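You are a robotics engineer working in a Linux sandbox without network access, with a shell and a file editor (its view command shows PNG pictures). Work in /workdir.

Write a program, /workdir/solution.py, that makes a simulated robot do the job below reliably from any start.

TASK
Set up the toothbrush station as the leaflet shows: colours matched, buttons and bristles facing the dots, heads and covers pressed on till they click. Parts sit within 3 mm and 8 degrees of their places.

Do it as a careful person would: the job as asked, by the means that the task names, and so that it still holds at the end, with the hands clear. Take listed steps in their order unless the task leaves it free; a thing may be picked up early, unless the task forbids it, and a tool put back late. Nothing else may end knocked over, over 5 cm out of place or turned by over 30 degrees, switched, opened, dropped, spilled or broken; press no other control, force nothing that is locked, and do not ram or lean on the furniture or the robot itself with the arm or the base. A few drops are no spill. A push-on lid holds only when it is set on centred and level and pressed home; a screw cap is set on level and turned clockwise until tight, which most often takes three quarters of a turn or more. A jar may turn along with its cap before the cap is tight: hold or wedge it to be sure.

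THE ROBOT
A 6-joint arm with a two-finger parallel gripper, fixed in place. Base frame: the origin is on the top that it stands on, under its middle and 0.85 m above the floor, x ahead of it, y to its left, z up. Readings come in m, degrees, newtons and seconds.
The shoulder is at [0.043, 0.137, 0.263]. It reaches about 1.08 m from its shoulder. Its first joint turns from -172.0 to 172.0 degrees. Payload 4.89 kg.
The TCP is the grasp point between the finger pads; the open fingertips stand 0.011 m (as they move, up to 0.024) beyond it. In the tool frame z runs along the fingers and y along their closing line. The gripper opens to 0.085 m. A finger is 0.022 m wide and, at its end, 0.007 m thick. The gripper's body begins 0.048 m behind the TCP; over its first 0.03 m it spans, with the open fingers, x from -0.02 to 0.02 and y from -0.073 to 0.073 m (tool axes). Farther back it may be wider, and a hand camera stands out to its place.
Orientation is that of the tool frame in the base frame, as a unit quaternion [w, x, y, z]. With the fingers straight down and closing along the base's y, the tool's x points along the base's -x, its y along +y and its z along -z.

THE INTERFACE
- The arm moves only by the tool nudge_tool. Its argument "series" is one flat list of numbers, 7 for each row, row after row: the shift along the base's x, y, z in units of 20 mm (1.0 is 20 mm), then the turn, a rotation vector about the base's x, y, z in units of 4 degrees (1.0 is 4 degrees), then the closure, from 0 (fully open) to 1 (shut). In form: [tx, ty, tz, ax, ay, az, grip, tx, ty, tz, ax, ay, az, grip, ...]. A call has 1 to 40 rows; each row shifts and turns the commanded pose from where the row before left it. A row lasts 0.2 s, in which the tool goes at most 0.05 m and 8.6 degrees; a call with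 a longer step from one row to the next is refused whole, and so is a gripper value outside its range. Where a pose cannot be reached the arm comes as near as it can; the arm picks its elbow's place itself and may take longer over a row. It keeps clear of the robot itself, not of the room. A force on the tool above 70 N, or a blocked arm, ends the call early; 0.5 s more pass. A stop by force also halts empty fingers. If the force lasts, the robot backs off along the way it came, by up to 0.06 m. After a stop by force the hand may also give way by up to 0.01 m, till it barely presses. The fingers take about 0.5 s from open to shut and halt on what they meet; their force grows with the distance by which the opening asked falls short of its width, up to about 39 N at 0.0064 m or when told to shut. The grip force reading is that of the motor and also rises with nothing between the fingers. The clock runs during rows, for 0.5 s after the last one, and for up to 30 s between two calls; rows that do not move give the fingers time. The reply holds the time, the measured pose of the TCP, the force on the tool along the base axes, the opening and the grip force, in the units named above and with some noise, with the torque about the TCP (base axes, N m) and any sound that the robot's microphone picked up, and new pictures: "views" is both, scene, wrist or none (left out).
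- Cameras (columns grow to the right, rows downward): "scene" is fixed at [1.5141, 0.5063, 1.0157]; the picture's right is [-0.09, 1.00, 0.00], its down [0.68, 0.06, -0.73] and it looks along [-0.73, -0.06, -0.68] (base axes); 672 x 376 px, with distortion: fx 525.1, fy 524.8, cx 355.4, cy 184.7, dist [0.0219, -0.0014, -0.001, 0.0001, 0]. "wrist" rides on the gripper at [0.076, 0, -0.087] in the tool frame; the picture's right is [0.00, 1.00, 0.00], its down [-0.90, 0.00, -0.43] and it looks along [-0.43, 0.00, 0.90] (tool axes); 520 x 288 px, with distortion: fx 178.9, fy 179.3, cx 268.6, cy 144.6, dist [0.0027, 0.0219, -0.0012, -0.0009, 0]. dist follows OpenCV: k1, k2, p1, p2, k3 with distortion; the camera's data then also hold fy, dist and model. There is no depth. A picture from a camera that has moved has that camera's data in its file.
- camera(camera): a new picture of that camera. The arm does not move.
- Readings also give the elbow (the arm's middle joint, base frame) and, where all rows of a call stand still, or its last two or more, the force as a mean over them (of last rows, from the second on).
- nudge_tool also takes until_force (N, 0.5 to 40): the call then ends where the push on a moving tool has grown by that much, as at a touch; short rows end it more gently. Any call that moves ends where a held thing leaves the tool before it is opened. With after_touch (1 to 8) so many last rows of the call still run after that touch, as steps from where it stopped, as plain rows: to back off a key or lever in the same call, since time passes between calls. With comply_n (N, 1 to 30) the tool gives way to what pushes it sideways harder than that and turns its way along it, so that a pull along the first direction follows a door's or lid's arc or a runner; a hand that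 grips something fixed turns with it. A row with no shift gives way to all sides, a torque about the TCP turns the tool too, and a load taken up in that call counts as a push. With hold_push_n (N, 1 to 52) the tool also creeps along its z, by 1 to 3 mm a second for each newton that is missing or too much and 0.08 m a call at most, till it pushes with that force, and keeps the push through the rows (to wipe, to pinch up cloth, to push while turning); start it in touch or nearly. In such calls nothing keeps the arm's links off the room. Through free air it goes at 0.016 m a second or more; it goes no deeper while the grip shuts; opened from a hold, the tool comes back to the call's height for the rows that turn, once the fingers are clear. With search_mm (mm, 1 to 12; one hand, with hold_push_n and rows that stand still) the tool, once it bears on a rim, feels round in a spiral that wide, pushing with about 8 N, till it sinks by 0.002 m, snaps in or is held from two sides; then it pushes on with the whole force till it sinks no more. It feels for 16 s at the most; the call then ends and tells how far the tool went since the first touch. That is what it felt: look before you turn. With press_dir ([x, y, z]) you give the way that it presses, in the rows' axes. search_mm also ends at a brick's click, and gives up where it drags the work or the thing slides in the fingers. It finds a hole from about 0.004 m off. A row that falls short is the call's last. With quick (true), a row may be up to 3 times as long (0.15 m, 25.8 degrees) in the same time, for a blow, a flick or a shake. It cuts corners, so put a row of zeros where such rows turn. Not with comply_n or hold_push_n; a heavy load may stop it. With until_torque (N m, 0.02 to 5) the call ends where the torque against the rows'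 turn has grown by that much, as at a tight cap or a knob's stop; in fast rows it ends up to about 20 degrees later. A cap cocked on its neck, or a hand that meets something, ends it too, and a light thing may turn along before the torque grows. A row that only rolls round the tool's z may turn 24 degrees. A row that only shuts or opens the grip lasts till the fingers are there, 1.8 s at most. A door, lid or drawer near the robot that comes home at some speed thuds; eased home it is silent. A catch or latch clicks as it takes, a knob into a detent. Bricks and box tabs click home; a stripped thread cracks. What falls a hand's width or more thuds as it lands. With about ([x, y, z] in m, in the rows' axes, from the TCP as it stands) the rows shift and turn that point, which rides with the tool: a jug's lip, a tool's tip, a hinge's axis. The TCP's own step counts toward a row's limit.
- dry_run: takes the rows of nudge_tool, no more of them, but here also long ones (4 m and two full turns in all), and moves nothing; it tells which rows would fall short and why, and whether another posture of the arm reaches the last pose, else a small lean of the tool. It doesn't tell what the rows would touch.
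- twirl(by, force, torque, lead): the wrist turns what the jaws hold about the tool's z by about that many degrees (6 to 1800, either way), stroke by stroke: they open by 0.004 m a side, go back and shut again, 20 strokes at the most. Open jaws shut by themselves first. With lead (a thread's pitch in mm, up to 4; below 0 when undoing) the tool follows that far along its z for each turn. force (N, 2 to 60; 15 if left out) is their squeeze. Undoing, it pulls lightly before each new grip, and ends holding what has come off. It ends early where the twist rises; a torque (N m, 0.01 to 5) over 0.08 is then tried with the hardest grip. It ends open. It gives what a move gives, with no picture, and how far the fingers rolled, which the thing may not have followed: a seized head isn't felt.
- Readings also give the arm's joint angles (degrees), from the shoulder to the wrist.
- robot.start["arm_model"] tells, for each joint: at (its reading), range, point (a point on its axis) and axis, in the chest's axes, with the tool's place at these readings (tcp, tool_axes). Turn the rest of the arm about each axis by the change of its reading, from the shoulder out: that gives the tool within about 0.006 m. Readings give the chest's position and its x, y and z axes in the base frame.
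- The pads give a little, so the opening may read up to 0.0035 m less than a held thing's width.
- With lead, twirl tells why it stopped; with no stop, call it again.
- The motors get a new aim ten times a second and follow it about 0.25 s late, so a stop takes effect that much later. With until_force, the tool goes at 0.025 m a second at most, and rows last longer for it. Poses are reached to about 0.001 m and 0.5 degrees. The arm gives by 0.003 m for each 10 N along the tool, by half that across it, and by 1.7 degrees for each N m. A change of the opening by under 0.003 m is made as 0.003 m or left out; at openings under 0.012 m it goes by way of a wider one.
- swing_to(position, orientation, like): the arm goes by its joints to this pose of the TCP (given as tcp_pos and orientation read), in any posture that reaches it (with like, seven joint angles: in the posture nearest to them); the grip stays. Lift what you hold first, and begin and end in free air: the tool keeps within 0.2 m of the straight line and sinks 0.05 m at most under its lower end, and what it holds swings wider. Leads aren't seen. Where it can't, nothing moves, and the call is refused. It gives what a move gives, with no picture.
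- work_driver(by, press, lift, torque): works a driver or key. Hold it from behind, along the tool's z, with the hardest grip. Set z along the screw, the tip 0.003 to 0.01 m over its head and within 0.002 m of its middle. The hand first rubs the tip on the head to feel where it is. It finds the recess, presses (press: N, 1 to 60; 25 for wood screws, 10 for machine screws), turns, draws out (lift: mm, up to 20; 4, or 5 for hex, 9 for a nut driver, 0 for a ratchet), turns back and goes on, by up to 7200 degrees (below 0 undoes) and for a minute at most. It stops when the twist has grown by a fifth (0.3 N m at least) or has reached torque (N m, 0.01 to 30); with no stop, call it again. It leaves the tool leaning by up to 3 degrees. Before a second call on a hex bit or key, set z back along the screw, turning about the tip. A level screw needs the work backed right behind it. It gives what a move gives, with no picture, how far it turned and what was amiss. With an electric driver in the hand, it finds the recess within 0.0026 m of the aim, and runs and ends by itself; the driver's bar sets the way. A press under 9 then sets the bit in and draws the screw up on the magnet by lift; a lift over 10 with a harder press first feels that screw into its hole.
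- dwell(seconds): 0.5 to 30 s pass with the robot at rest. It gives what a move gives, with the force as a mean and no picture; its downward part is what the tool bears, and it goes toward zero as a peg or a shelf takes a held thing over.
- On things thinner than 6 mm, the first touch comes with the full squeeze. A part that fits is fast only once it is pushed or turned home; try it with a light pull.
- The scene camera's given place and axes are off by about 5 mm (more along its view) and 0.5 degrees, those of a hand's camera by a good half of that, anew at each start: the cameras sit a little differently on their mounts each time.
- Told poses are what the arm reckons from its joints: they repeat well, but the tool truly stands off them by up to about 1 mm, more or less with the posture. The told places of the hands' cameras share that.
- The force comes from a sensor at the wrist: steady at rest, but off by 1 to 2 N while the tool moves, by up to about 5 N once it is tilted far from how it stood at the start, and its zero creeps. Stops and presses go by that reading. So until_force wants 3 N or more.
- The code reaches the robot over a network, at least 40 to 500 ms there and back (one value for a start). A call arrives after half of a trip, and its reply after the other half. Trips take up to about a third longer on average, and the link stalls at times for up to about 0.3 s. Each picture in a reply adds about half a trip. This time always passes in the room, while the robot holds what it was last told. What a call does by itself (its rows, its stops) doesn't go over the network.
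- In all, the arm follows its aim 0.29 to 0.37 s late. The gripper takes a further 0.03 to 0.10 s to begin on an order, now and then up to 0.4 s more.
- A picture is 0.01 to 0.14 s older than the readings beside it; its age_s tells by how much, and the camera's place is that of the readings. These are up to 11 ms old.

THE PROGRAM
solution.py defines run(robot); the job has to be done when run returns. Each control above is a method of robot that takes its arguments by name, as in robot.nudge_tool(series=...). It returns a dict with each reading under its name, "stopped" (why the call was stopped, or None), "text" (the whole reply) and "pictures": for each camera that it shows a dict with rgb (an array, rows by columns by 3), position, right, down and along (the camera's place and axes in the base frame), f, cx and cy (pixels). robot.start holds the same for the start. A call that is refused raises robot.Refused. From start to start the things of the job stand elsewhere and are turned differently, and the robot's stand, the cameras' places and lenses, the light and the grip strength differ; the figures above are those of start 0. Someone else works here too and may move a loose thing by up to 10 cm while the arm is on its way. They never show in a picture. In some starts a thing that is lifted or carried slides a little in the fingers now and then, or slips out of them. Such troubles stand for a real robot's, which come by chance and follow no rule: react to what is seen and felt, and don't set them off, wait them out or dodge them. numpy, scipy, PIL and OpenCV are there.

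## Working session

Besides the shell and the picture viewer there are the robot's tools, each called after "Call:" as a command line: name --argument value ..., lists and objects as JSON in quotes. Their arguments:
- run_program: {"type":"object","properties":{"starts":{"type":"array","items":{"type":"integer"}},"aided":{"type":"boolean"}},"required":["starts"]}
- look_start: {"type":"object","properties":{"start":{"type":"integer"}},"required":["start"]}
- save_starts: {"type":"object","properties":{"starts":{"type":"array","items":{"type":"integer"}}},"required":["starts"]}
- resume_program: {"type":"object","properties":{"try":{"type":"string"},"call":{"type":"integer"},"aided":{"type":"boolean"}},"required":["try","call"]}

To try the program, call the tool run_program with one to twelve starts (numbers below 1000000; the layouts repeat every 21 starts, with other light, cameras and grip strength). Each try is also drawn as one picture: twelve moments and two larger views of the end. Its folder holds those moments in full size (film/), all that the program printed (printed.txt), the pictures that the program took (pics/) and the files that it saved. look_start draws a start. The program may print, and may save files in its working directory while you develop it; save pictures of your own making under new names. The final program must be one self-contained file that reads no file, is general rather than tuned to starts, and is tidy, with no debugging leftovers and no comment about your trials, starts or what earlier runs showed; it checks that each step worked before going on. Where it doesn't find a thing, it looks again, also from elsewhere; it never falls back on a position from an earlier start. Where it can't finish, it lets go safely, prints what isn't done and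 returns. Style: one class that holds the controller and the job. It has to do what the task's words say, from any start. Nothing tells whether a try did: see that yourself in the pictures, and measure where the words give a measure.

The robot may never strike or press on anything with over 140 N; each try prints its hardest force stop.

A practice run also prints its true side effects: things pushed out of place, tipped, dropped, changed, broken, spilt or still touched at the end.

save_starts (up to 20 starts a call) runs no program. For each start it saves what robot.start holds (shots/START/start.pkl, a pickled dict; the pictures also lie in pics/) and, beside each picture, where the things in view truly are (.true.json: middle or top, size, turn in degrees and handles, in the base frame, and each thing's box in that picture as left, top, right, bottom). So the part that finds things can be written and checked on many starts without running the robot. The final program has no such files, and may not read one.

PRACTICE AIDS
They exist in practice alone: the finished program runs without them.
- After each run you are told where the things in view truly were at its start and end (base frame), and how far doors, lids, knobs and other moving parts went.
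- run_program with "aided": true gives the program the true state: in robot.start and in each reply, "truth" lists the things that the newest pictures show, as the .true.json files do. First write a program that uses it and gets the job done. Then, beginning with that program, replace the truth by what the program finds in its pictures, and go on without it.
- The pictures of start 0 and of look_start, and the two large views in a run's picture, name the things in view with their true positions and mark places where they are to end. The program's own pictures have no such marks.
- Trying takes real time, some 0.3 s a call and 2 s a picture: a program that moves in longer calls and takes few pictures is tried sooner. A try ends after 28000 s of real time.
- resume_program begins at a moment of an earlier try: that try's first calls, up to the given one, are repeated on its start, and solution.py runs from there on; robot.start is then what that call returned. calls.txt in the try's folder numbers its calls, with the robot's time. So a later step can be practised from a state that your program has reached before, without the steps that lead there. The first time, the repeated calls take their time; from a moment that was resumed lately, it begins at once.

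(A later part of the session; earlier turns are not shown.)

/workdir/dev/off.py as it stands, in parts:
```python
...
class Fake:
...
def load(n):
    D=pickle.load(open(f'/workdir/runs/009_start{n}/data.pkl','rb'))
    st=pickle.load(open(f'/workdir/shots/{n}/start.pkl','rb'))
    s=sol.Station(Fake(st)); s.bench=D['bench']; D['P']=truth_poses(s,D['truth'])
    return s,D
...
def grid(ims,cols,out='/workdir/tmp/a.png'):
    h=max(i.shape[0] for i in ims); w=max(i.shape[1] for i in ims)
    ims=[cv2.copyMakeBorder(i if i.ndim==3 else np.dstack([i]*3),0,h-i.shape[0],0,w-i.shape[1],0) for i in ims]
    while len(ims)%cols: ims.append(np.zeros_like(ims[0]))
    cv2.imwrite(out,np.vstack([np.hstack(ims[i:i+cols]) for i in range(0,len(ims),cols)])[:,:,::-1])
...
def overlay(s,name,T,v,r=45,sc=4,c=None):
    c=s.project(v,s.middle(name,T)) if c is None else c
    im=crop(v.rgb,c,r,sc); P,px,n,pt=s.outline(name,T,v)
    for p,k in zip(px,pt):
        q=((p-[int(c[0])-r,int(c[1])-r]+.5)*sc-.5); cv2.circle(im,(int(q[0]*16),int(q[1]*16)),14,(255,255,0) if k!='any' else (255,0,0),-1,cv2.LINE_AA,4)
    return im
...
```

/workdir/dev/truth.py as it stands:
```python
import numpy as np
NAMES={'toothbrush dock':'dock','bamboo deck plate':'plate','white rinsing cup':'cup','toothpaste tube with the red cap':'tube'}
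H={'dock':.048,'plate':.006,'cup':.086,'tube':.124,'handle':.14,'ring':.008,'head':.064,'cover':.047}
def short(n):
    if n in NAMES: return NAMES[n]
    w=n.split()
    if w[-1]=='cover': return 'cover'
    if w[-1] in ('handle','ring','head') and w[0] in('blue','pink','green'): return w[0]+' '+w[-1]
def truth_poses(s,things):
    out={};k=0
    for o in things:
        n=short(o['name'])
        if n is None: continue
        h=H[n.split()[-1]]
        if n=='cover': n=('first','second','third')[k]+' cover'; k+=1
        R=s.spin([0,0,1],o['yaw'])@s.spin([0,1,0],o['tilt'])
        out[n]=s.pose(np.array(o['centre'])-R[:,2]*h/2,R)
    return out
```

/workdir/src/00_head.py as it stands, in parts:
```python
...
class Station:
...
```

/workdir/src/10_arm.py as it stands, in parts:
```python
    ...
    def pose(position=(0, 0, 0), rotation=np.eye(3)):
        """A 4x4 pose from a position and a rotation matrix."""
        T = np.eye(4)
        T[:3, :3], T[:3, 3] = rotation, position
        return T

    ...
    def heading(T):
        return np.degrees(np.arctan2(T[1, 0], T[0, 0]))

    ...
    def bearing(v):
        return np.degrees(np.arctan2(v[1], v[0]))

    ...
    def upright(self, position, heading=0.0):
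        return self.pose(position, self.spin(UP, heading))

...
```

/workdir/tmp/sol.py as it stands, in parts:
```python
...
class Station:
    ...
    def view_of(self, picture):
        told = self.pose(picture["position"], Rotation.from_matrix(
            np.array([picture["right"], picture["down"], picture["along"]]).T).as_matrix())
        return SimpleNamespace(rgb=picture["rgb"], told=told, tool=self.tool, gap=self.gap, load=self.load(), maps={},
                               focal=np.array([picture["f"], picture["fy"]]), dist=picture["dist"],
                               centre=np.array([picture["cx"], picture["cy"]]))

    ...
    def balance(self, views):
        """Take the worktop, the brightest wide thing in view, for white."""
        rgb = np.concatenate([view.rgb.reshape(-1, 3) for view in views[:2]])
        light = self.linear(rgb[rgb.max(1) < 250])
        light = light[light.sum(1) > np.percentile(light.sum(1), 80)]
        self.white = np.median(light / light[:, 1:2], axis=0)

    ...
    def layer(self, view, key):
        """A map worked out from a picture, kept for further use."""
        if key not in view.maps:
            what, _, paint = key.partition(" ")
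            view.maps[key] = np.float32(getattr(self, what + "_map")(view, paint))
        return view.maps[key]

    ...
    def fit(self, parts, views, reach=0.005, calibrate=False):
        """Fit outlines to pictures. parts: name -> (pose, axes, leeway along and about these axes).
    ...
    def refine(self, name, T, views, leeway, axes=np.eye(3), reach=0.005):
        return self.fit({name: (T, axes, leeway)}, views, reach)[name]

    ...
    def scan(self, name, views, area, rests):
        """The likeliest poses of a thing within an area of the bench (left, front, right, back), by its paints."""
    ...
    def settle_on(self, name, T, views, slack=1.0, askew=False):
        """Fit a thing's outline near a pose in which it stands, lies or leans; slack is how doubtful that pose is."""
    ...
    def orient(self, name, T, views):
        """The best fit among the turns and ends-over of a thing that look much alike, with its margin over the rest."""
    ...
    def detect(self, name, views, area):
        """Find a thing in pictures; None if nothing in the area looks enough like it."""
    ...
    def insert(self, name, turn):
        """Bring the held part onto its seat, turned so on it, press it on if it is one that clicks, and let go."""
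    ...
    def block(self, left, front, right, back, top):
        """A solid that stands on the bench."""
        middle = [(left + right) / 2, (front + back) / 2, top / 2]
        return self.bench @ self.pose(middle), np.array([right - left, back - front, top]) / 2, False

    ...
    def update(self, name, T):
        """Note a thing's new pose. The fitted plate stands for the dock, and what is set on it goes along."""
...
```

```bash
cd /workdir; cat src/50_see.py; cat dev/off.py; cat tmp/t64.py; cat dev/foot_dev.py
```

```text
    # ------------------------------------------------------------------ measuring

    def survey(self):
        """Find the leaflet, which tells how the bench runs, and then all the things of the job."""
        scene = self.robot.start["pictures"]["scene"]
        eye, along = np.array(scene["position"]), np.array(scene["along"])
        centre = eye - along * eye[2] / along[2]
        self.bench, self.mount = self.upright(centre, self.bearing(centre)) @ self.pose([0, 0.11, 0]), np.eye(4)
        self.poses.clear()
        self.fixtures.update(leaflet=[], clutter=[self.block(-0.35, -0.3, 0.6, 0.4, 0.3)])
        self.shift(max(0.36 - self.tool[2, 3], 0) * UP)
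        views = self.find_leaflet()
        board = self.bench @ LEAFLET @ self.pose([0, 0.152, -0.006])
        self.fixtures["leaflet"] = [(board, np.array([0.213, 0.156, 0.008]), False)]
        clutter = [self.block(*extent) for extent in CLUTTER]
        self.fixtures["clutter"] = clutter + [self.block(*BENCH, 0.15)]
        self.find_all(views + self.overview())
        self.fixtures["clutter"] = clutter
        self.calibrate()
        return True

    def block(self, left, front, right, back, top):
        """A solid that stands on the bench."""
        middle = [(left + right) / 2, (front + back) / 2, top / 2]
        return self.bench @ self.pose(middle), np.array([right - left, back - front, top]) / 2, False

    def find_leaflet(self):
        """Take the bench's frame from the leaflet, as seen from two places at least. Gives the pictures."""
        views = []
        for u, lean in ((-0.15, 5), (0.07, 5), (-0.04, -8), (0.18, 12), (-0.26, 12)):
            place = self.apply(self.bench, [u, -0.15 + 0.02 * (self.round % 3), 0.45])
            views += self.visit(self.pose(place, self.hand(self.heading(self.bench) + 90, lean)))
            if len(views) > 1:
                self.balance(views)
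                leaflet = self.detect("leaflet", views, (-0.3, -0.2, 0.3, 0.2))
                if leaflet:
                    self.bench = leaflet.pose
                    return views
        raise Setback("the leaflet is not to be seen")

    def visit(self, tool):
        """The picture from a tool pose, in a list that is empty if the hand can't go there."""
        free = self.clearance(self.solve(tool[None]), self.gap, load=self.load()).min() > 0.014
        return [self.snap()] if free and self.travel(tool, rest=4) else []

    def overview(self, seen=()):
        """Pictures along the whole bench: from the front, or else from other sides than those seen."""
        front = self.unit(UP - 0.5 * self.bench[:3, 1])
        places = sorted((self.apply(self.bench, [u, -0.08, 0]) for u in (-0.27, -0.04, 0.19, 0.38)),
                        key=lambda place: np.linalg.norm(place - self.tool[:3, 3]))
        return [view for place in places
                for view in self.look(place, 1, (-0.06, 0, 0.25), seen=seen, leans=(0, 15, 30),
                                      prefer=lambda rays: -3 * rays @ (UP if seen else front))]

    def around(self, point, reach):
        """The part of the bench round a point."""
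        middle = np.clip(self.apply(np.linalg.inv(self.bench), point)[:2], BENCH[:2], BENCH[2:])
        return np.r_[np.maximum(middle - reach, BENCH[:2]), np.minimum(middle + reach, BENCH[2:])]

    def find_all(self, views):
        """Find every thing in the pictures of the bench, looking again for what they don't show."""
        def find(name, *areas):
            for again in (False, True):
                if again:
                    views.extend(self.overview(seen=views))
                for area in (*areas, BENCH):
                    fit = self.detect(name, views, area)
                    if fit:
                        self.poses[name] = fit.pose
                        return fit.pose
            raise Setback("the " + name + " is not to be seen")

        find("dock")
        plate = find("plate")
        self.fit_camera(views)
        handles = [find(colour + " handle")[:3, 3] for colour in COLOURS]
        rack = np.median(handles, axis=0) - 0.058 * self.bench[:3, 1]
        for name, middle in (("rack", rack), ("tray", self.apply(plate, [0.042, 0.036, 0]))):
            fit = self.detect(name, views, self.around(middle, 0.04))
            if fit:
                self.poses[name] = fit.pose
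        for name in ORDER:
            if name not in self.poses:
                find(name, *[self.around(rack, 0.1)] * (self.kind(name) in ("ring", "head")))

    def fit_camera(self, views):
        """Fit the dock, the plate and the seat of the hand's camera together; gives the lesser share found."""
        for reach in (0.009, 0.003):
            fits = self.fit({name: (self.poses[name], np.eye(3), (0.02, 0.02, 0.0001, 0.1, 0.1, 10))
                             for name in ("dock", "plate")}, views, reach, True)
            self.poses.update({name: fit.pose for name, fit in fits.items()})
            for view in views:
                view.maps.pop("free hand", None)
        return min(fit.share for fit in fits.values())

    def calibrate(self):
        """Find how the hand's camera really sits, from close pictures of the dock and the plate."""
        stations = [("plate", 0.1, 0), ("dock", 0.22, 90)] + [("dock", 0.11, azimuth) for azimuth in (90, 0, -90, 180)]
        for _ in range(3):
            views = []
            for name, height, azimuth in stations:
                for change in (0, 25, -25, 50, -50):
                    rotation = self.hand(self.heading(self.bench) + azimuth + change)
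                    view = self.visit(self.pose(self.poses[name][:3, 3] + height * UP, rotation))
                    if view:
                        views += view
                        break
            mount = self.mount
            if self.fit_camera(views) > 0.75:
                self.calibrated = True
                return
            self.mount = mount
            for name in ("dock", "plate"):
                self.locate(name)
        raise Setback("the hand's camera can't be checked against the dock and the plate")

    def inspect(self, name, count=2, seen=()):
        """Close pictures of a thing, from the sides that tell most about it."""
        T, kind = self.poses[name], self.kind(name)
        spot = (0.02, 0, 0.06) if kind in ("ring", "head", "cover") else (0.01, 0, 0.09)
        if self.held == "plate":
            spot = (0.03, 0.17, 0.13)
        prefer = None
        if 30 < self.tilt(T) < 150:
            prefer = lambda rays: 4 * np.abs(rays @ T[:3, 2])
        elif kind in ("handle", "head", "tube"):
            prefer = lambda rays: 4 * np.maximum(rays @ T[:3, 1], -0.6)
        views = self.look(self.middle(name, T), count, spot, (name,), seen, prefer=prefer)
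        if kind in ("head", "tube") and self.tilt(T) < 30:
            top = self.apply(T, [0, 0, BULK[kind][-1][1]])
            views += self.look(top, 1, self.eye[:3, 3] + [-0.008, 0, 0.065], (name,), leans=(0, 15),
                               prefer=lambda rays: -20 * rays[:, 2])
        return views

    def gone(self, name, views):
        """Whether pictures have a good view of a thing's place and do not show it there."""
        fit = self.settle_on(name, self.poses[name], views)
        return fit.count > 40 * len(views) and fit.share < 0.6 * self.enough(name)

    def examine(self, name, views):
        """Measure a thing near where it is believed to be; False if the pictures don't show it there."""
        if name in self.done and self.kind(name) == "handle":
            fit = self.refine(name, self.poses[name], views, (0.002, 0.002, 0.0001, 0.5, 0.5, 0.3), reach=0.004)
        else:
            fit = (self.settle_on if name in self.done else self.measure)(name, self.poses[name], views)
        if fit.share < self.enough(name):
            return False
        self.update(name, fit.pose)
        return True

    def recheck(self, name):
        """Measure again the thing that a part is set on or through; search for the station if it has moved."""
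        carrier = self.carrier(name)
        if carrier == "dock" or not self.examine(carrier, self.inspect(carrier)):
            self.locate("dock" if name == "plate" else "plate")

    def update(self, name, T):
        """Note a thing's new pose. The fitted plate stands for the dock, and what is set on it goes along."""
        if name == "plate" and name in self.done:
            change = T @ np.linalg.inv(self.poses[name])
            if np.abs(self.apply(change - np.eye(4), self.apply(T, np.array(PINS)))).max() > 0.0015:
                self.poses.update({part: change @ self.poses[part] for part in self.done})
            self.poses["dock"] = T @ self.pose([0, 0, -SEATS["plate"][1]])
        self.poses[name] = T

    def locate(self, name):
        """Measure a thing from close by, and search for it if it is not where it was. Gives the pictures."""
        for searched in range(4):
            if self.lost:
                self.search()
            views = self.inspect(name)
            fit = self.orient(name, self.poses[name], views)
            if fit.share > self.enough(name) and fit.margin < 0.06:
                views += self.inspect(name, seen=views)
                fit = self.orient(name, fit.pose, views)
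            if fit.share > self.enough(name):
                self.update(name, fit.pose)
                self.faith[name] = min(fit.margin, 0.1)
                return views
            self.lost.add(name)
            if searched:
                self.decoys.append((name, self.middle(name, self.poses[name])))
        raise Setback("the " + name + " is not to be found")

    def loose(self):
        """The things that may get moved about; the fitted plate stands for the whole station."""
        station = "plate" if "plate" in self.done else "dock"
        return [station] + [name for name in self.poses if name not in ("dock", self.held, *self.done)]

    def check_neighbours(self, name, views):
        """Search for the things round a part if its pictures don't show them all in their places."""
        self.lost.update(other for other in self.loose() if other not in (name, "rack", "tray")
                         and np.linalg.norm(self.poses[other][:2, 3] - self.poses[name][:2, 3]) < 0.16
                         and self.gone(other, views))
        if self.lost:
            self.search()

    def search(self):
        """Look over the whole bench, note where everything is now, and find what is lost."""
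        self.retreat([self.gap], 0.22)
        seen = []
        for _ in range(3):
            seen += self.overview(seen)
            for name in self.loose():
                if name not in self.lost and not self.examine(name, seen) and self.gone(name, seen):
                    self.lost.add(name)
            for name in filter(self.lost.__contains__, self.loose()):
                fit = self.detect(name, seen, self.around(self.poses[name][:3, 3], 0.14)) or self.detect(name, seen, BENCH)
                if fit:
                    self.update(name, fit.pose)
                    self.faith.pop(name, None)
                if fit or name in ("rack", "tray"):
                    self.lost.remove(name)
            if not self.lost:
                return
        self.decoys.clear()
        raise Setback("the " + " and the ".join(self.lost) + " can't be found")
import sys,pickle,glob,os,time,importlib.util,numpy as np,cv2
sys.path.insert(0,'/workdir/dev')
from truth import *
np.set_printoptions(precision=4,suppress=True,linewidth=170)
src=''.join(open(f).read() for f in sorted(glob.glob('/workdir/src/*.py')))
open(f'/workdir/tmp/sol.{os.getpid()}','w').write(src); os.replace(f'/workdir/tmp/sol.{os.getpid()}','/workdir/tmp/sol.py'); sys.path.insert(0,'/workdir/tmp')
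import sol
class Fake:
    def __init__(s,start): s.start=start
def load(n):
    D=pickle.load(open(f'/workdir/runs/009_start{n}/data.pkl','rb'))
    st=pickle.load(open(f'/workdir/shots/{n}/start.pkl','rb'))
    s=sol.Station(Fake(st)); s.bench=D['bench']; D['P']=truth_poses(s,D['truth'])
    return s,D
SETS=(3,5,6,8,11,12,13,14)
def grid(ims,cols,out='/workdir/tmp/a.png'):
    h=max(i.shape[0] for i in ims); w=max(i.shape[1] for i in ims)
    ims=[cv2.copyMakeBorder(i if i.ndim==3 else np.dstack([i]*3),0,h-i.shape[0],0,w-i.shape[1],0) for i in ims]
    while len(ims)%cols: ims.append(np.zeros_like(ims[0]))
    cv2.imwrite(out,np.vstack([np.hstack(ims[i:i+cols]) for i in range(0,len(ims),cols)])[:,:,::-1])
def crop(im,c,r,sc):
    im=cv2.copyMakeBorder(im,300,300,300,300,0); x,y=int(c[0])+300,int(c[1])+300
    return cv2.resize(im[y-r:y+r,x-r:x+r],None,fx=sc,fy=sc,interpolation=cv2.INTER_CUBIC)
def overlay(s,name,T,v,r=45,sc=4,c=None):
    c=s.project(v,s.middle(name,T)) if c is None else c
    im=crop(v.rgb,c,r,sc); P,px,n,pt=s.outline(name,T,v)
    for p,k in zip(px,pt):
        q=((p-[int(c[0])-r,int(c[1])-r]+.5)*sc-.5); cv2.circle(im,(int(q[0]*16),int(q[1]*16)),14,(255,255,0) if k!='any' else (255,0,0),-1,cv2.LINE_AA,4)
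    return im
FLAT=(.02,.02,.0002,.1,.1,10)
def calib(s,D):
    s.balance(D["high"]); s.poses=dict(D['P'])
    vs=D['cal']+D['over'][1:3]+D['plate']
    r=s.fit({k:(D['P'][k],np.eye(3),FLAT) for k in('dock','plate')},vs,0.009,True)
    r=s.fit({k:(r[k].pose,np.eye(3),FLAT) for k in('dock','plate')},vs,0.003,True)
    for v in sum((v for v in D.values() if isinstance(v,list) and v and hasattr(v[0],'maps')),[]): v.maps={}
    return r
def err(s,T,G):
    return np.r_[(T[:3,3]-G[:3,3])*1000,s.wrap(s.heading(T)-s.heading(G)),s.tilt(T)]
def run_state(d,ck=None):
    """Station as it was at a checkpoint of a dev run, and all views of the run"""
    n=int(d.split('start')[-1].strip('/'))%21
    st=pickle.load(open(f'/workdir/shots/{n}/start.pkl','rb')); s=sol.Station(Fake(st))
    num=lambda f:int(f.split('_')[-1][:-4])
    cks=sorted(glob.glob(d+'/ck_*.pkl'),key=num); k=cks[0] if ck is None else f'{d}/ck_{ck}.pkl'
    stand=s.fixtures['stand']; lim=s.limits; s.__dict__.update(pickle.load(open(k,'rb'))); s.fixtures['stand']=stand; s.calibrated='tray' in s.poses; s.limits=lim
    V=sum((pickle.load(open(f,'rb')) for f in sorted(glob.glob(d+'/views_*.pkl'),key=num)),[])
    return s,V
def locates(d,kinds):
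    """(name, views, true pose) of each logged locate"""
    import re
    s,V=run_state(d); out=[]
    for l in open(d+'/dev.log'):
        m=re.match(r'\[(\d+) \d+s\] locate (.*?) (\d) share',l)
        if m and s.kind(m.group(2)) in kinds:
            vs=[v for v in V if v.n<=int(m.group(1))][-int(m.group(3)):]; name=m.group(2)
            P=truth_poses(s,vs[-1].truth)
            if name in P: out.append((name,vs,P[name],l.strip()))
    return s,out
import sys; sys.path.insert(0,'/workdir/dev')
from off import *
ds=sorted(glob.glob('runs/02[145]_*')); k=int(sys.argv[1]); ds=ds[k::2] if len(sys.argv)<3 else [d for d in ds if d.split('start')[-1] in sys.argv[2:]]
for d in ds:
    s,V=run_state(d); n0=int(sorted(glob.glob(f'{d}/ck_*'),key=lambda f:int(f.split('_')[-1][:-4]))[0].split('_')[-1][:-4])
    vs=[v for v in V if v.n<=min(n0,14) and v.tool[2,3]>.2][:6]; G={}; C=[]
    for v in vs:
        P=truth_poses(s,v.truth); G.update({k:T for k,T in P.items() if 'cover' not in k})
        C+=[np.array(o['centre']) for o in v.truth if 'cover' in o['name']]
    s.poses={}; s.calibrated=False; s.mount=np.eye(4); s.faith={}; s.fixtures['clutter']=[s.block(*e) for e in sol.CLUTTER]+[s.block(*sol.BENCH,.15)]
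    again=[]; s.overview=lambda seen=():again.append(1) or []
    t=time.process_time(); out=[]
    try: s.find_all(vs)
    except sol.Setback as e: out.append(str(e))
    for n,T in s.poses.items():
        if n in('rack','tray'): continue
        e=min(np.linalg.norm(s.middle(n,T)-c) for c in C) if 'cover' in n else np.linalg.norm(s.middle(n,T)-s.middle(n,G[n]))
        if e>.007 and n!='dock': out.append(f'{n} {e*1000:.0f}mm')
    print(d[-12:],len(vs),f'{time.process_time()-t:.0f}s','rack' in s.poses,'tray' in s.poses,out,flush=True)


import sys, os, time, pickle, copy, traceback
sys.path.insert(0, '/workdir/dev')
from devtools import *
from truth import truth_poses, short, H


class Dev(Station):
    def __init__(s, robot):
        s.log = open('dev.log', 'w'); s.true = {}; s.kept = []; s.raw = []; s.notes = []
        super().__init__(robot)
        s.learn(robot.start, 'start')

    def say(s, *a):
        print(f"[{s.robot.n} {s.reading['time_s']:.0f}s]", *a, file=s.log, flush=True)

    def learn(s, reply, why=''):
        s.fresh = set()
        for o in reply.get('truth') or []:
            n = short(o['name'])
            if n is None: continue
            c = np.array(o['centre'])
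            if n == 'cover':
                known = [k for k in s.true if k.startswith('cover')]
                free = [k for k in known if k not in s.fresh]
                if why == 'start' or len(known) < 3 and min([np.linalg.norm(s.true[k][0] - c) for k in known] + [1]) > .02: n = f'cover{len(known)}'
                else:
                    n = min(free, key=lambda k: np.linalg.norm(s.true[k][0] - c))
                    if np.linalg.norm(s.true[n][0] - c) > .004 and getattr(s, 'lastcover', None) in free: n = s.lastcover
            if n in s.true and np.linalg.norm(s.true[n][0] - c) > .004 and n != getattr(s, 'touched', None) and not (n.startswith('cover') and 'cover' in str(getattr(s, 'touched', ''))):
                s.say('!!! MOVED', n, (s.true[n][0] * 1000).round(), '->', (c * 1000).round(), o['yaw'], o['tilt']); s.notes.append('moved ' + n)
            s.true[n] = c, o['yaw'], o['tilt']; s.fresh.add(n)

    def err(s, name, T):
        k = s.kind(name)
        if k not in H: return ''
        m = s.apply(T, [0, 0, H[k] / 2])
        keys = [q for q in s.true if q.startswith('cover')] if k == 'cover' else [name] * (name in s.true)
        if not keys: return ''
        key = min(keys, key=lambda q: np.linalg.norm(s.true[q][0] - m)); c, yaw, tilt = s.true[key]
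        if k == 'cover': s.nearcover = key
        y = '' if k in ROUND else f' y{s.wrap(s.heading(T) - yaw):.0f}'
        return f"err{((m - c) * 1000).round(1)}{y} t{s.tilt(T):.0f}/{tilt}" + ('' if key in s.fresh else ' (old)')

    def snap(s):
        r = s.robot.camera(camera='wrist'); s.learn(r); v = s.view_of(r['pictures']['wrist'])
        w = copy.copy(v); w.maps = {}; w.n = s.robot.n; w.truth = r.get('truth'); w.held = s.held; w.in_hand = s.in_hand; s.kept.append(w)
        return v

    def keep(s, tag):
        d = {k: v for k, v in s.__dict__.items() if k not in ('robot', 'models', 'log', 'kept')}
        pickle.dump(d, open(f'ck_{s.robot.n}.pkl', 'wb')); s.say('== ck', tag)
        pickle.dump(s.kept, open(f'views_{s.robot.n}.pkl', 'wb')); s.kept = []

    def survey(s):
        if s.calibrated: return True
        super().survey(); s.say('mount', d6(s, s.mount, np.eye(4)), 'bench', s.bench[:3, 3], s.heading(s.bench))
        for n, T in s.poses.items(): s.say('  found', n, s.err(n, T))
        return True

    def persist(s, step, *part):
        if not part: return super().persist(step)
        if part[0] in s.done and step.__name__ == 'install': s.done.remove(part[0]); return
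        s.keep(step.__name__ + ' ' + part[0]); super().persist(step, *part)

    def detect(s, name, views, area):
        f = super().detect(name, views, area)
        if f is None or s.done or name == 'leaflet': s.say('detect', name, f and (round(f.share, 2), f.count, s.err(name, f.pose)))
        return f

    def fit_camera(s, views):
        r = super().fit_camera(views); s.say('camera', len(views), round(r, 2), d6(s, s.mount, np.eye(4))); return r

    def orient(s, name, T, views):
        f = super().orient(name, T, views)
        if sys._getframe(1).f_code.co_name in ('locate', 'true_up'): s.say('locate', name, len(views), f'share {f.share:.2f} n{f.count} margin {f.margin:.2f}', s.err(name, f.pose))
        return f

    def examine(s, name, views):
        r = super().examine(name, views); f = s.lastfit
        if not r or not getattr(s, 'quiet', 0): s.say('examine', name, len(views), f'share {f.share:.2f} n{f.count}', s.err(name, f.pose))
        return r

    def refine(s, *a, **k):
        s.lastfit = super().refine(*a, **k); return s.lastfit

    def gone(s, name, view):
        r = super().gone(name, view)
        if r or s.lastfit.share < .4 and s.lastfit.count > 40: s.say('gone?', name, r, f'share {s.lastfit.share:.2f} n{s.lastfit.count}')
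        return r

    def off_seat(s, name):
        r = super().off_seat(name)
        if r[0] < .015: s.say('off seat', name, f'{r[0] * 1000:.1f}mm {r[1]:.1f}deg')
        return r

    def take(s, name, grasp, views):
        s.touched = name; s.err(name, s.poses[name])
        if 'cover' in name: s.lastcover = getattr(s, 'nearcover', None)
        s.say('take', name, grasp.style[1] * 1000, round(grasp.style[0], 3), grasp.style[2:]); super().take(name, grasp, views); s.say('  gap', s.gap, s.reading['finger_force'])

    def twist(s, name, deg):
        s.touched = name; s.say('twist', name, round(deg, 1)); s.notes.append('twist'); super().twist(name, deg)

    def search(s):
        s.say('search', s.lost); s.notes.append('search ' + ','.join(s.lost)); s.quiet = True
        try: super().search()
        finally: s.quiet = False

    def trace(s, what, name, *a):
        if what == 'load':
            f = a[0]; s.say('load', name, 'kept', s.err(name, s.tool @ s.in_hand), '| fit', s.err(name, f.pose), f'share {f.share:.2f} n{f.count}')
        elif what == 'SETBACK': s.say('SETBACK', a[0], s.sounds); s.notes.append(str(a[0])[:90])
        elif what == 'push': s.say('push', a[0], s.sounds, f'z{s.tool[2, 3] * 1000:.1f}', s.reading.get('mean force'), s.reading['stopped'] or '')
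        elif what == 'touch': s.say('touch', name, f'{a[0] * 1000:.1f}')
        else: s.say(what, name, *a); s.notes.append(what)

    def verdict(s):
        s.touched = 'cover'; r = s.robot.camera(camera='scene'); s.learn(r)
        if 'dock' not in s.true: return
        s.learn(s.robot.camera(camera='wrist'))
        c, yaw, _ = s.true['dock']; D = s.upright(c * [1, 1, 0], yaw); out = []
        for n in ORDER:
            k = s.kind(n); x, y, _ = WELLS.get(n if k not in ('ring', 'head', 'cover') else s.carrier(n), (0, 0, 0))
            want = s.apply(D, [x, y, SEATS[k][1] + .014 * (SEATS[k][0] != 'dock') + H[k] / 2])
            key = min((q for q in s.true if q.startswith('cover')), key=lambda q: np.linalg.norm(s.true[q][0] - want)) if k == 'cover' else n
            c, yw, tl = s.true[key]; e = np.linalg.norm(c - want) * 1000; a = 0 if k in ROUND else s.wrap(yw - yaw)
            out.append(f"{n[0] + k[:3]} {e:.1f}" + (f"/{a:.0f}" if k not in ROUND else '') + (f" t{tl}" if tl > 1 else '') + ('!!' if e > 2.9 or abs(a) > 7 or tl > 7 else ''))
        s.say('VERDICT', ' | '.join(out)); print(' | '.join(out))


def run(robot):
    s = Dev(Logged(robot))
    if os.path.exists('/workdir/tmp/resume.txt') and robot.start['time_s'] > 0:
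        restore(s, open('/workdir/tmp/resume.txt').read().strip()); s.robot.n = 1000
    try:
        s.run()
    except Exception:
        s.say(traceback.format_exc()); print(traceback.format_exc()[-600:])
    s.keep('end'); s.verdict(); print('notes', s.notes, 'cpu', round(time.process_time()))
```

```bash
cd /workdir; ls runs/029_start186/ runs/029_start186/pics | head -80; cat runs/029_start186/pics/004_wrist.json; cat runs/029_start186/printed.txt | head; sed -n 1,140p src/00_head.py
```

```text
runs/029_start186/:
calls.txt
film
film.png
pics
printed.txt
solution.py

runs/029_start186/pics:
000_scene.json
000_scene.png
000_wrist.json
000_wrist.png
004_wrist.json
004_wrist.png
006_wrist.json
006_wrist.png
009_wrist.json
009_wrist.png
011_wrist.json
011_wrist.png
014_wrist.json
014_wrist.png
017_wrist.json
017_wrist.png
020_wrist.json
020_wrist.png
022_wrist.json
022_wrist.png
025_wrist.json
025_wrist.png
028_wrist.json
028_wrist.png
035_wrist.json
035_wrist.png
037_wrist.json
037_wrist.png
040_wrist.json
040_wrist.png
042_wrist.json
042_wrist.png
045_wrist.json
045_wrist.png
048_wrist.json
048_wrist.png
051_wrist.json
051_wrist.png
054_wrist.json
054_wrist.png
056_wrist.json
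056_wrist.png
059_wrist.json
059_wrist.png
066_wrist.json
066_wrist.png
068_wrist.json
068_wrist.png
071_wrist.json
071_wrist.png
073_wrist.json
073_wrist.png
076_wrist.json
076_wrist.png
078_wrist.json
078_wrist.png
081_wrist.json
081_wrist.png
084_wrist.json
084_wrist.png
086_wrist.json
086_wrist.png
089_wrist.json
089_wrist.png
095_wrist.json
095_wrist.png
097_wrist.json
097_wrist.png
099_wrist.json
099_wrist.png
102_wrist.json
{"position": [0.4473, -0.1132, 0.528], "right": [-0.9997, -0.0233, 0.0007], "down": [-0.0197, 0.8605, 0.509], "along": [-0.0125, 0.5088, -0.8607], "f": 178.9, "cx": 268.6, "cy": 144.6, "fy": 179.3, "dist": [0.0027, 0.0219, -0.0012, -0.0009, 0], "model": "radial", "age_s": 0.041}Setback: the dock is not to be seen
Setback: the dock is not to be seen
Setback: the dock is not to be seen
Setback: the dock is not to be seen
Setback: the dock is not to be seen
Setback: the dock is not to be seen
Setback: the dock is not to be seen
Setback: the dock is not to be seen
Stopped: too many tries at the survey of the bench
Not done: plate, cup, tube, blue handle, pink handle, green handle, blue ring, pink ring, green ring, blue head, pink head, green head, first cover, second cover, third cover, last check
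"""Sets up the toothbrush station as its leaflet shows."""
from itertools import chain, product
from types import SimpleNamespace

import cv2
import numpy as np
from scipy import ndimage
from scipy.spatial.transform import Rotation

UP = np.array([0.0, 0.0, 1.0])

# The robot's own foot, platform and post: middle, half sizes, is round.
STAND = [((0, 0, 0), (0.19, 0.19, 0.06), True), ((0.018, -0.045, 0), (0.143, 0.175, 0.105), False),
         ((-0.087, -0.165, 0.5), (0.045, 0.045, 0.5), True)]

# The most that the shoulder's and the elbow's angles may add up to before the forearm nears the platform.
FOLD = 203

# The dock and its deck plate, seen with the dots toward -y: wells and pins as (x, y, radius).
WELLS = {"blue handle": (-0.062, -0.0345, 0.014), "pink handle": (0.0, -0.0345, 0.014),
         "green handle": (0.062, -0.0345, 0.014), "cup": (-0.04, 0.0275, 0.026), "tube": (0.045, 0.0275, 0.015)}
PINS = [(-0.088, -0.004, 0.004), (0.088, -0.004, 0.004)]
COLOURS = ("blue", "pink", "green")
ROUND = ("cup", "ring", "cover")
COVERS = ("first cover", "second cover", "third cover")
ORDER = ("plate", "cup", "tube", *(f"{colour} {kind}" for kind in ("handle", "ring", "head") for colour in COLOURS), *COVERS)

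# The stretch of worktop that is searched, from the middle of the leaflet's foot: left, front, right, back.
BENCH = (-0.45, -0.28, 0.54, 0.17)

# Blocks (left, front, right, back, top) round the other things that stand behind that stretch.
CLUTTER = [(-0.55, 0.02, -0.21, 0.4, 0.16), (-0.55, 0.22, 0.8, 0.4, 0.22), (-0.8, 0.28, 0.8, 0.6, 1.2)]

# The leaflet's face from the middle of its foot, and the middle of the brown top view printed on it.
LEAFLET = np.eye(4)
LEAFLET[:3, :3] = Rotation.from_euler("x", 65, degrees=True).as_matrix()
LEAFLET_PANEL = (0.1045, 0.0425)

# Paints: hue (degrees) and least saturation in the plane of log R/G and log B/G, and the mix that shows their edges.
PAINTS = {"blue": (137, 0.8, (-0.6, -0.4, 1)), "pink": (29, 0.55, (0.8, -1, 0.2)), "green": (-147, 0.55, (-0.6, 1, -0.4)),
          "red": (-7, 0.7, (1, -0.5, -0.5)), "wood": (-68, 0.5, (0.7, 0.3, -1))}

# The room a thing takes: (from z, to z, half width, half depth or 0 if round, and x, y if off its middle).
# The rack is the tray of the handles, heads and rings; the other tray holds the rest.
BULK = {
    "dock": [(0, 0.034, 0.1, 0.0625)] + [(0.034, 0.047, r, 0, x, y) for x, y, r in PINS],
    "leaflet": [(0, 0.002, 0.21, 0.001)],
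    "rack": [(0, 0.006, 0.11, 0.1)] + [(0, 0.012, 0.002, 0.1, x, 0) for x in (-0.108, 0.108)]
            + [(0, 0.012, 0.11, 0.002, 0, y) for y in (-0.098, 0.098)]
            + [(0, top, r, 0, x, y) for x in (-0.07, 0, 0.07)
               for top, r, y in ((0.027, 0.018, 0.06), (0.019, 0.002, 0), (0.017, 0.0055, -0.06))],
    "tray": [(0, 0.006, 0.15, 0.105), (0, 0.022, 0.019, 0, 0.108, -0.05)]
            + [(0, 0.012, 0.002, 0.105, x, 0) for x in (-0.148, 0.148)]
            + [(0, 0.012, 0.15, 0.002, 0, y) for y in (-0.103, 0.103)]
            + [(0, 0.018, 0.012, 0.06, x, -0.035) for x in (-0.122, 0.038)],
    "plate": [(0, 0.006, 0.1, 0.0625)],
    "cup": [(0, 0.04, 0.0265, 0), (0.04, 0.085, 0.0285, 0)],
    "tube": [(0, 0.055, 0.015, 0), (0.055, 0.09, 0.018, 0.011), (0.09, 0.125, 0.0215, 0.006)],
    "handle": [(0, 0.112, 0.0132, 0), (0.112, 0.139, 0.005, 0)],
    "ring": [(0, 0.008, 0.01, 0)],
    "head": [(0, 0.064, 0.007, 0)],
    "cover": [(0, 0.047, 0.013, 0)],
}

# Heights at which the plate may lie: on the worktop, on a tray, on that tray's battens, on the dock.
PLATE_RESTS = (0, 0.006, 0.018, 0.034)

# Where parts are held: (height, width there, turns about the part's axis, pitches from that axis).
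# A head's band has ten flats; held across its corners it would roll in the fingers.
ANY_TURN = range(0, 360, 15)
HEAD_FLATS = range(0, 360, 36)
GRIPS = {
    "cup": [(0.066, 0.055, ANY_TURN, (0, 20, 35, 45, 55))],
    "tube": [(0.098, 0.014, (0, 180), (0, 15)), (0.066, (0.034, 0.024, 0.026), ANY_TURN, (35, 45, 55, 65))],
    "handle": [(0.097, 0.025, ANY_TURN, (0, 15, 45, 55))],
    "ring": [(0.011, 0.02, ANY_TURN, (0, 15)), (0.004, 0.02, ANY_TURN, (45,))],
    "head": [(0.015, 0.0136, HEAD_FLATS, (0, 15, 45, 55))],
    "cover": [(0.032, 0.026, ANY_TURN, (0, 15, 30, 45, 55, 65))],
}

# Other places (height, width) at which a lying part may be held, and how much wider the fingers open to get round a part.
SPARE_GRIPS = {"cup": [(0.018, 0.051), (0.043, 0.053)], "tube": [(0.014, 0.028), (0.04, 0.029)], "ring": [],
               "handle": [(height, 0.026) for height in (0.015, 0.037, 0.06, 0.082)],
               "head": [(0.007, 0.0136), (0.03, 0.01), (0.043, 0.007)], "cover": [(0.014, 0.026)]}
PLAYS = (0.014, 0.007)

# Seats: the part that carries it, its height there, how far above that it starts to engage and is surely caught,
# and the most pitch of the hand.
SEATS = {"plate": ("dock", 0.034, 0.013, 0.005, 0), "cup": ("dock", 0.014, 0.026, 0.016, 60),
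         "tube": ("dock", 0.014, 0.026, 0.016, 70), "handle": ("dock", 0.014, 0.026, 0.016, 60),
         "ring": ("handle", 0.112, 0.028, 0.005, 20), "head": ("handle", 0.12, 0.02, 0.016, 20),
         "cover": ("handle", 0.1445, 0.04, 0.022, 20)}

# The parts that click on, with the forces tried in turn.
PRESSED = {"head": (42, 52), "cover": (26, 42, 52)}

# How far a head that is only set on its shaft stands above its seat.
HEAD_TRAVEL = 0.014

# The parts that shift as they are gripped: leeway along and about the tool's axes, and how far off their edges are sought.
SHIFTING = {"plate": ((0.004, 0.004, 0.0003, 1, 2, 5), 0.008), "tube": ((0.001, 0.0003, 0.0005, 0.5, 1.5, 10), 0.004)}

# How far a carried part may slide down in the fingers unseen.
SAG = 0.014

# Sideways offsets tried in turn when a part comes down on the rim of its seat.
FEELERS = [r * np.array([np.cos(a), np.sin(a), 0])
           for r, n in ((0.0013, 5), (0.0026, 9)) for a in np.arange(n) * 4 * np.pi / n]


class Setback(Exception):
    """A step did not work out."""


class Station:
    def __init__(self, robot):
        self.robot = robot
        self.poses, self.fixtures, self.sounds = {}, {}, []
        self.done, self.clicked, self.lost, self.decoys, self.faith, self.tried = [], set(), set(), [], {}, []
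        self.held = self.grasp = self.in_hand = None
        self.calibrated, self.wary, self.round = False, False, 0
        self.bench, self.mount, self.white, self.models = np.eye(4), np.eye(4), np.ones(3), {}
        self.read_arm()
        self.note(robot.start)
        self.aim, self.closure = self.tool, 0.0
        self.eye = np.linalg.inv(self.tool) @ self.view_of(robot.start["pictures"]["wrist"]).told

    @staticmethod
    def kind(name):
        return name.split()[-1]
```

```bash
cd /workdir; cat > tmp/t70.py <<'EOF'
import sys,json; sys.path.insert(0,'/workdir/dev')
from off import *
def views_of(d,n):
    st=pickle.load(open(f'/workdir/shots/{n%21}/start.pkl','rb')); s=sol.Station(Fake(st))
    V=[]
    for f in sorted(glob.glob(d+'/pics/*_wrist.json')):
        p=json.load(open(f)); p['rgb']=cv2.imread(f[:-4]+'png')[:,:,::-1].copy()
        v=s.view_of(p); v.tool=v.told@np.linalg.inv(s.eye); v.n=int(os.path.basename(f)[:-11]); V.append(v)
    sc=json.load(open(d+'/pics/000_scene.json')); eye,along=np.array(sc['position']),np.array(sc['along'])
    centre = eye - along * eye[2] / along[2]
    s.bench = s.upright(centre, s.bearing(centre)) @ s.pose([0, 0.11, 0])
    s.fixtures.update(leaflet=[], clutter=[s.block(-0.35, -0.3, 0.6, 0.4, 0.3)])
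    return s,sorted(V,key=lambda v:v.n)[1:]
if __name__=='__main__':
    s,V=views_of('runs/029_start186',186)
    s.balance(V[:2]); print('white',s.white)
    f=s.detect('leaflet',V[:2],(-0.3,-0.2,0.3,0.2)); print(f.share,f.count,f.pose[:3,3],s.heading(f.pose)); s.bench=f.pose
    ims=[]
    for v in V[:6]:
        ims+= [v.rgb,np.uint8(255*s.layer(v,'match dark'))]
    grid(ims[:8],2)
    for sc,T in s.scan('dock',V[:6],sol.BENCH,(0.004,)):
        f=s.settle_on('dock',T,V[:6],1.8); print(sc,T[:3,3],s.heading(T),f.share,f.count)
EOF
OMP_NUM_THREADS=1 python tmp/t70.py
```

```text
white [1.1133 1.     0.6998]
0.9230769230769231 104 [ 0.6762  0.0947 -0.    ] 1.214027022440065
0.84320563 [ 0.6839 -0.0352  0.    ] 19.21402725348955 0.23060188542422044 1379
0.37037617 [ 1.054  -0.0374 -0.0001] 91.21402832169656 0.33705583756345175 985
0.36066633 [0.4277 0.0194 0.    ] 169.21402700457412 0.2992633517495396 1086
```

View /workdir/tmp/a.png

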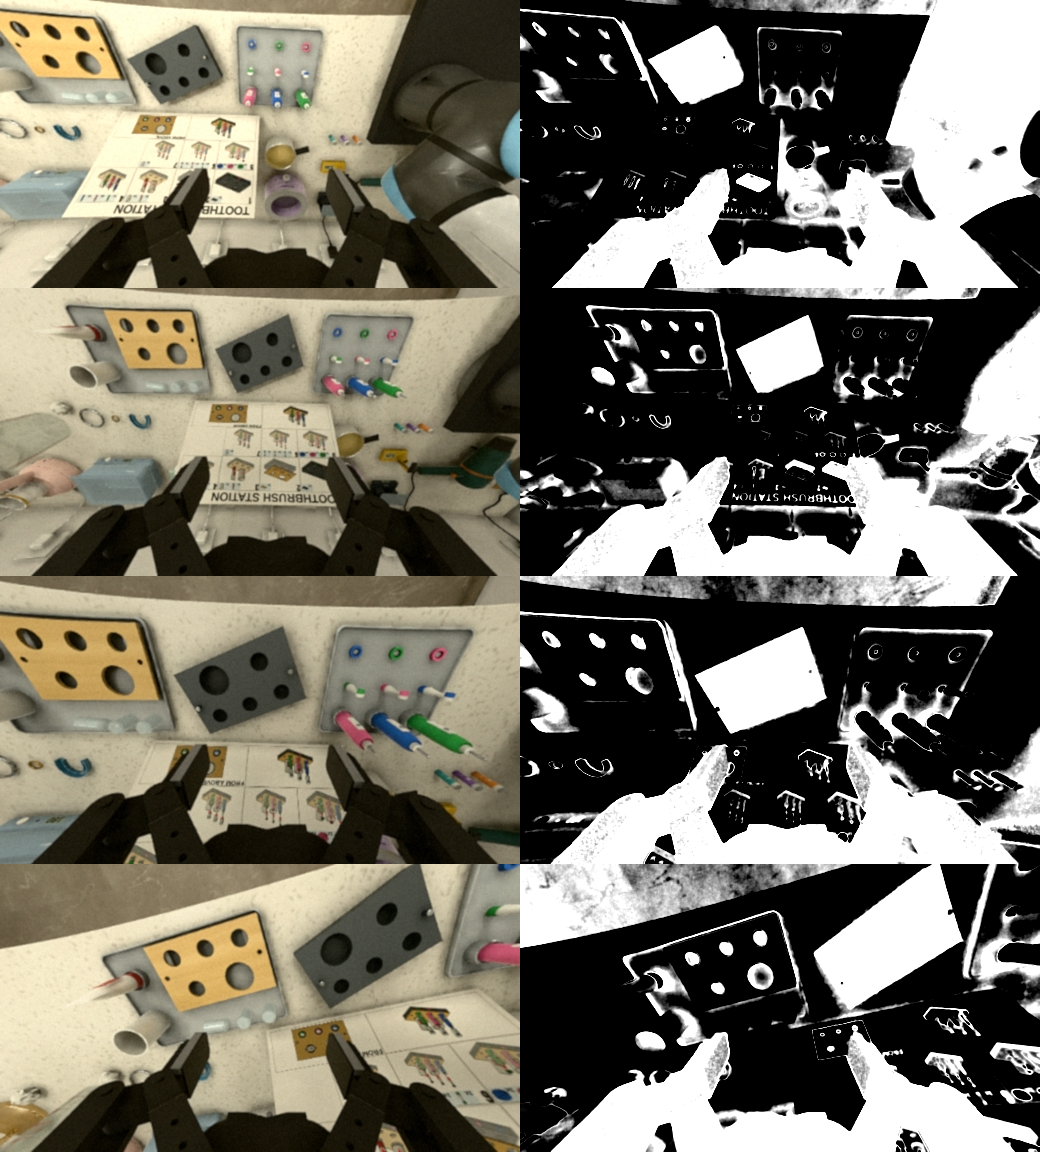

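```bash
cd /workdir; cat > tmp/t71.py <<'EOF'
import sys; sys.path.insert(0,'/workdir/tmp')
from t70 import *
s,V=views_of('runs/029_start186',186)
s.balance(V[:2])
f=s.detect('leaflet',V[:2],(-0.3,-0.2,0.3,0.2)); s.bench=f.pose
vs=V[:6]
sc,T=s.scan('dock',vs,sol.BENCH,(0.004,))[0]
f=s.settle_on('dock',T,vs,1.8); f=s.orient('dock',f.pose,vs); print(f.pose[:3,3],s.heading(f.pose),f.share,f.count,f.margin)
grid([overlay(s,'dock',f.pose,v,r=90,sc=2) for v in vs],3)
for v in vs:
    g=s.refine('dock',f.pose,[v],(0.02,0.02,0.0001,.05,.05,5),reach=0.012); print(v.n,g.pose[:3,3],s.heading(g.pose),g.share,g.count)
s.poses['dock']=f.pose
for reach in (0.012,0.009,0.003):
    r=s.fit({'dock':(s.poses['dock'],np.eye(3),(0.02,0.02,0.0001,.1,.1,10))},vs,reach,True)['dock']; s.poses['dock']=r.pose
    print(r.pose[:3,3],s.heading(r.pose),r.share,r.count,s.mount[:3,3]*1000,np.degrees(sol.Rotation.from_matrix(s.mount[:3,:3]).as_rotvec()))
EOF
OMP_NUM_THREADS=1 python tmp/t71.py; grep -h "mount" runs/02[145]_*/dev.log | cut -c1-110
```

```text
[ 0.6856 -0.0405 -0.0001] -157.0347711689219 0.4200426439232409 1407 0.14900568181818183
[96 428s] mount [-2.4  2.7 -1.7 -0.2  0.1  0.2] bench [0.7 0.1 0. ] 2.1273689411594194
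[23 77s] mount [ 0.9  0.9 -4.8 -0.2 -0.2 -0.1] bench [ 0.5 -0.4 -0. ] -42.537801905480364
[56 165s] mount [ 0.5 -3.2  1.9 -0.  -0.  -0.3] bench [ 0.7  0.1 -0. ] 0.2963638929935439
[23 86s] mount [-0.7  2.8 -4.6 -0.4  0.3  0. ] bench [0.7 0.1 0. ] -0.09036131649278502
[23 79s] mount [ 1.  -4.  -2.3 -0.   0.3 -0.1] bench [ 0.7  0.1 -0. ] 0.7343491063642561
[25 76s] mount [-2.5 -3.   4.4 -0.1 -0.   0.2] bench [0.7 0.1 0. ] 1.1920894760345684
[23 80s] mount [ 2.8  0.8  4.8  0.1 -0.2 -0.2] bench [ 0.4  0.5 -0. ] 46.30128130362379
[23 91s] mount [-0.4  2.6 -1.4 -0.3  0.   0.1] bench [ 0.7  0.1 -0. ] 0.3443319459572954
[23 83s] mount [ 1.4  0.2 -1.5  0.  -0.1 -0.1] bench [ 0.7  0.1 -0. ] 0.2846094179568494
[23 82s] mount [-0.2 -0.8 -0.2 -0.3 -0.1  0.2] bench [ 0.6 -0.4 -0. ] -43.358606867659745
[23 83s] mount [ 0.6  1.9 -0.6 -0.1  0.2  0. ] bench [ 0.5 -0.3 -0. ] -44.98415482052559
[25 91s] mount [-1.   0.4 -1.6 -0.3 -0.1 -0. ] bench [0.7 0.1 0. ] 1.5478453942388093
[25 89s] mount [ 2.1  1.2 -2.8 -0.   0.1 -0.1] bench [0.4 0.5 0. ] 45.55115647003152
[33 121s] mount [ 1.4  0.7  1.5  0.2  0.1 -0.2] bench [ 0.5 -0.4  0. ] -44.42199740107099
[25 86s] mount [-0.8  2.8  3.6  0.1 -0.  -0.3] bench [0.7 0.1 0. ] -0.04567782976765564
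[25 84s] mount [-0.8  0.7  3.5 -0.   0.3 -0. ] bench [0.7 0.1 0. ] 1.0109707527870433
[25 90s] mount [ 1.3  3.3  1.3  0.2 -0.  -0.2] bench [0.7 0.1 0. ] 0.17969091455290556
[25 79s] mount [ 1.2  2.5 -1.3 -0.1 -0.   0.1] bench [0.7 0.1 0. ] 1.2095015535300935
[25 82s] mount [ 2.9  1.5  0.1 -0.   0.  -0.2] bench [0.7 0.1 0. ] 1.232752333179721
[59 157s] mount [-0.   0.9 -5.4  0.2 -0.   0.2] bench [0.7 0.1 0. ] 1.6942625451650954
[25 82s] mount [-1.1  2.1  0.2 -0.2  0.1  0. ] bench [0.7 0.1 0. ] 1.8028360581389677
[25 80s] mount [ 1.  -0.1 -1.5  0.2  0.2  0.2] bench [ 0.6 -0.4  0. ] -43.785997351854576
[25 88s] mount [-2.1  0.1  4.7  0.2 -0.1 -0.1] bench [ 0.5 -0.3  0. ] -44.53430572565626
[25 84s] mount [ 1.9  1.5  8.4 -0.5  0.   0. ] bench [0.7 0.1 0. ] 0.8214456323937297
[25 93s] mount [ 0.3 -0.7 -0.2 -0.3  0.3 -0.1] bench [ 0.4  0.5 -0. ] 45.260285725993846
[25 88s] mount [ 0.6  0.1  2.6  0.1 -0.2 -0.3] bench [0.7 0.1 0. ] 0.010911442427173672
[25 91s] mount [ 0.5 -0.4  1.7  0.   0.  -0.2] bench [ 0.7  0.1 -0. ] 0.6709747128775799
[25 84s] mount [-2.4 -1.6 -5.2  0.1  0.1  0.1] bench [0.5 0.6 0. ] 45.604908294684044
[25 88s] mount [ 1.9  0.5  2.2 -0.4 -0.2 -0.1] bench [0.7 0.1 0. ] 0.11023558871442356
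[25 84s] mount [ 1.   0.7 -4.1  0.  -0.  -0.3] bench [ 0.5 -0.4 -0. ] -43.07988285096407
[25 92s] mount [-4.1  1.  -1.6  0.5 -0.3  0.4] bench [0.7 0.1 0. ] 0.6587460832447849
[25 93s] mount [-0.3  4.4 -0.   0.3 -0.2  0. ] bench [ 0.7  0.1 -0. ] 1.4561634115177096
[25 84s] mount [ 1.4  2.4 -0.  -0.1 -0.1 -0.1] bench [ 0.7  0.1 -0. ] 0.21885040036897435
[25 82s] mount [-4.2  1.2 -0.5  0.2 -0.2 -0.2] bench [0.7 0.1 0. ] 1.7290030173408806
[25 84s] mount [-0.7 -0.3 -0.2  0.7 -0.1 -0.1] bench [0.7 0.1 0. ] 0.47341430987615396Traceback (most recent call last):
  File "/workdir/tmp/t71.py", line 9, in <module>
    grid([overlay(s,'dock',f.pose,v,r=90,sc=2) for v in vs],3)
          ~~~~~~~^^^^^^^^^^^^^^^^^^^^^^^^^^^^^
  File "/workdir/dev/off.py", line 26, in overlay
    im=crop(v.rgb,c,r,sc); P,px,n,pt=s.outline(name,T,v)
  File "/workdir/dev/off.py", line 23, in crop
    return cv2.resize(im[y-r:y+r,x-r:x+r],None,fx=sc,fy=sc,interpolation=cv2.INTER_CUBIC)
           ~~~~~~~~~~^^^^^^^^^^^^^^^^^^^^^^^^^^^^^^^^^^^^^^^^^^^^^^^^^^^^^^^^^^^^^^^^^^^^
cv2.error: OpenCV(4.12.0) /io/opencv/modules/imgproc/src/resize.cpp:4208: error: (-215:Assertion failed) !ssize.empty() in function 'resize'
```

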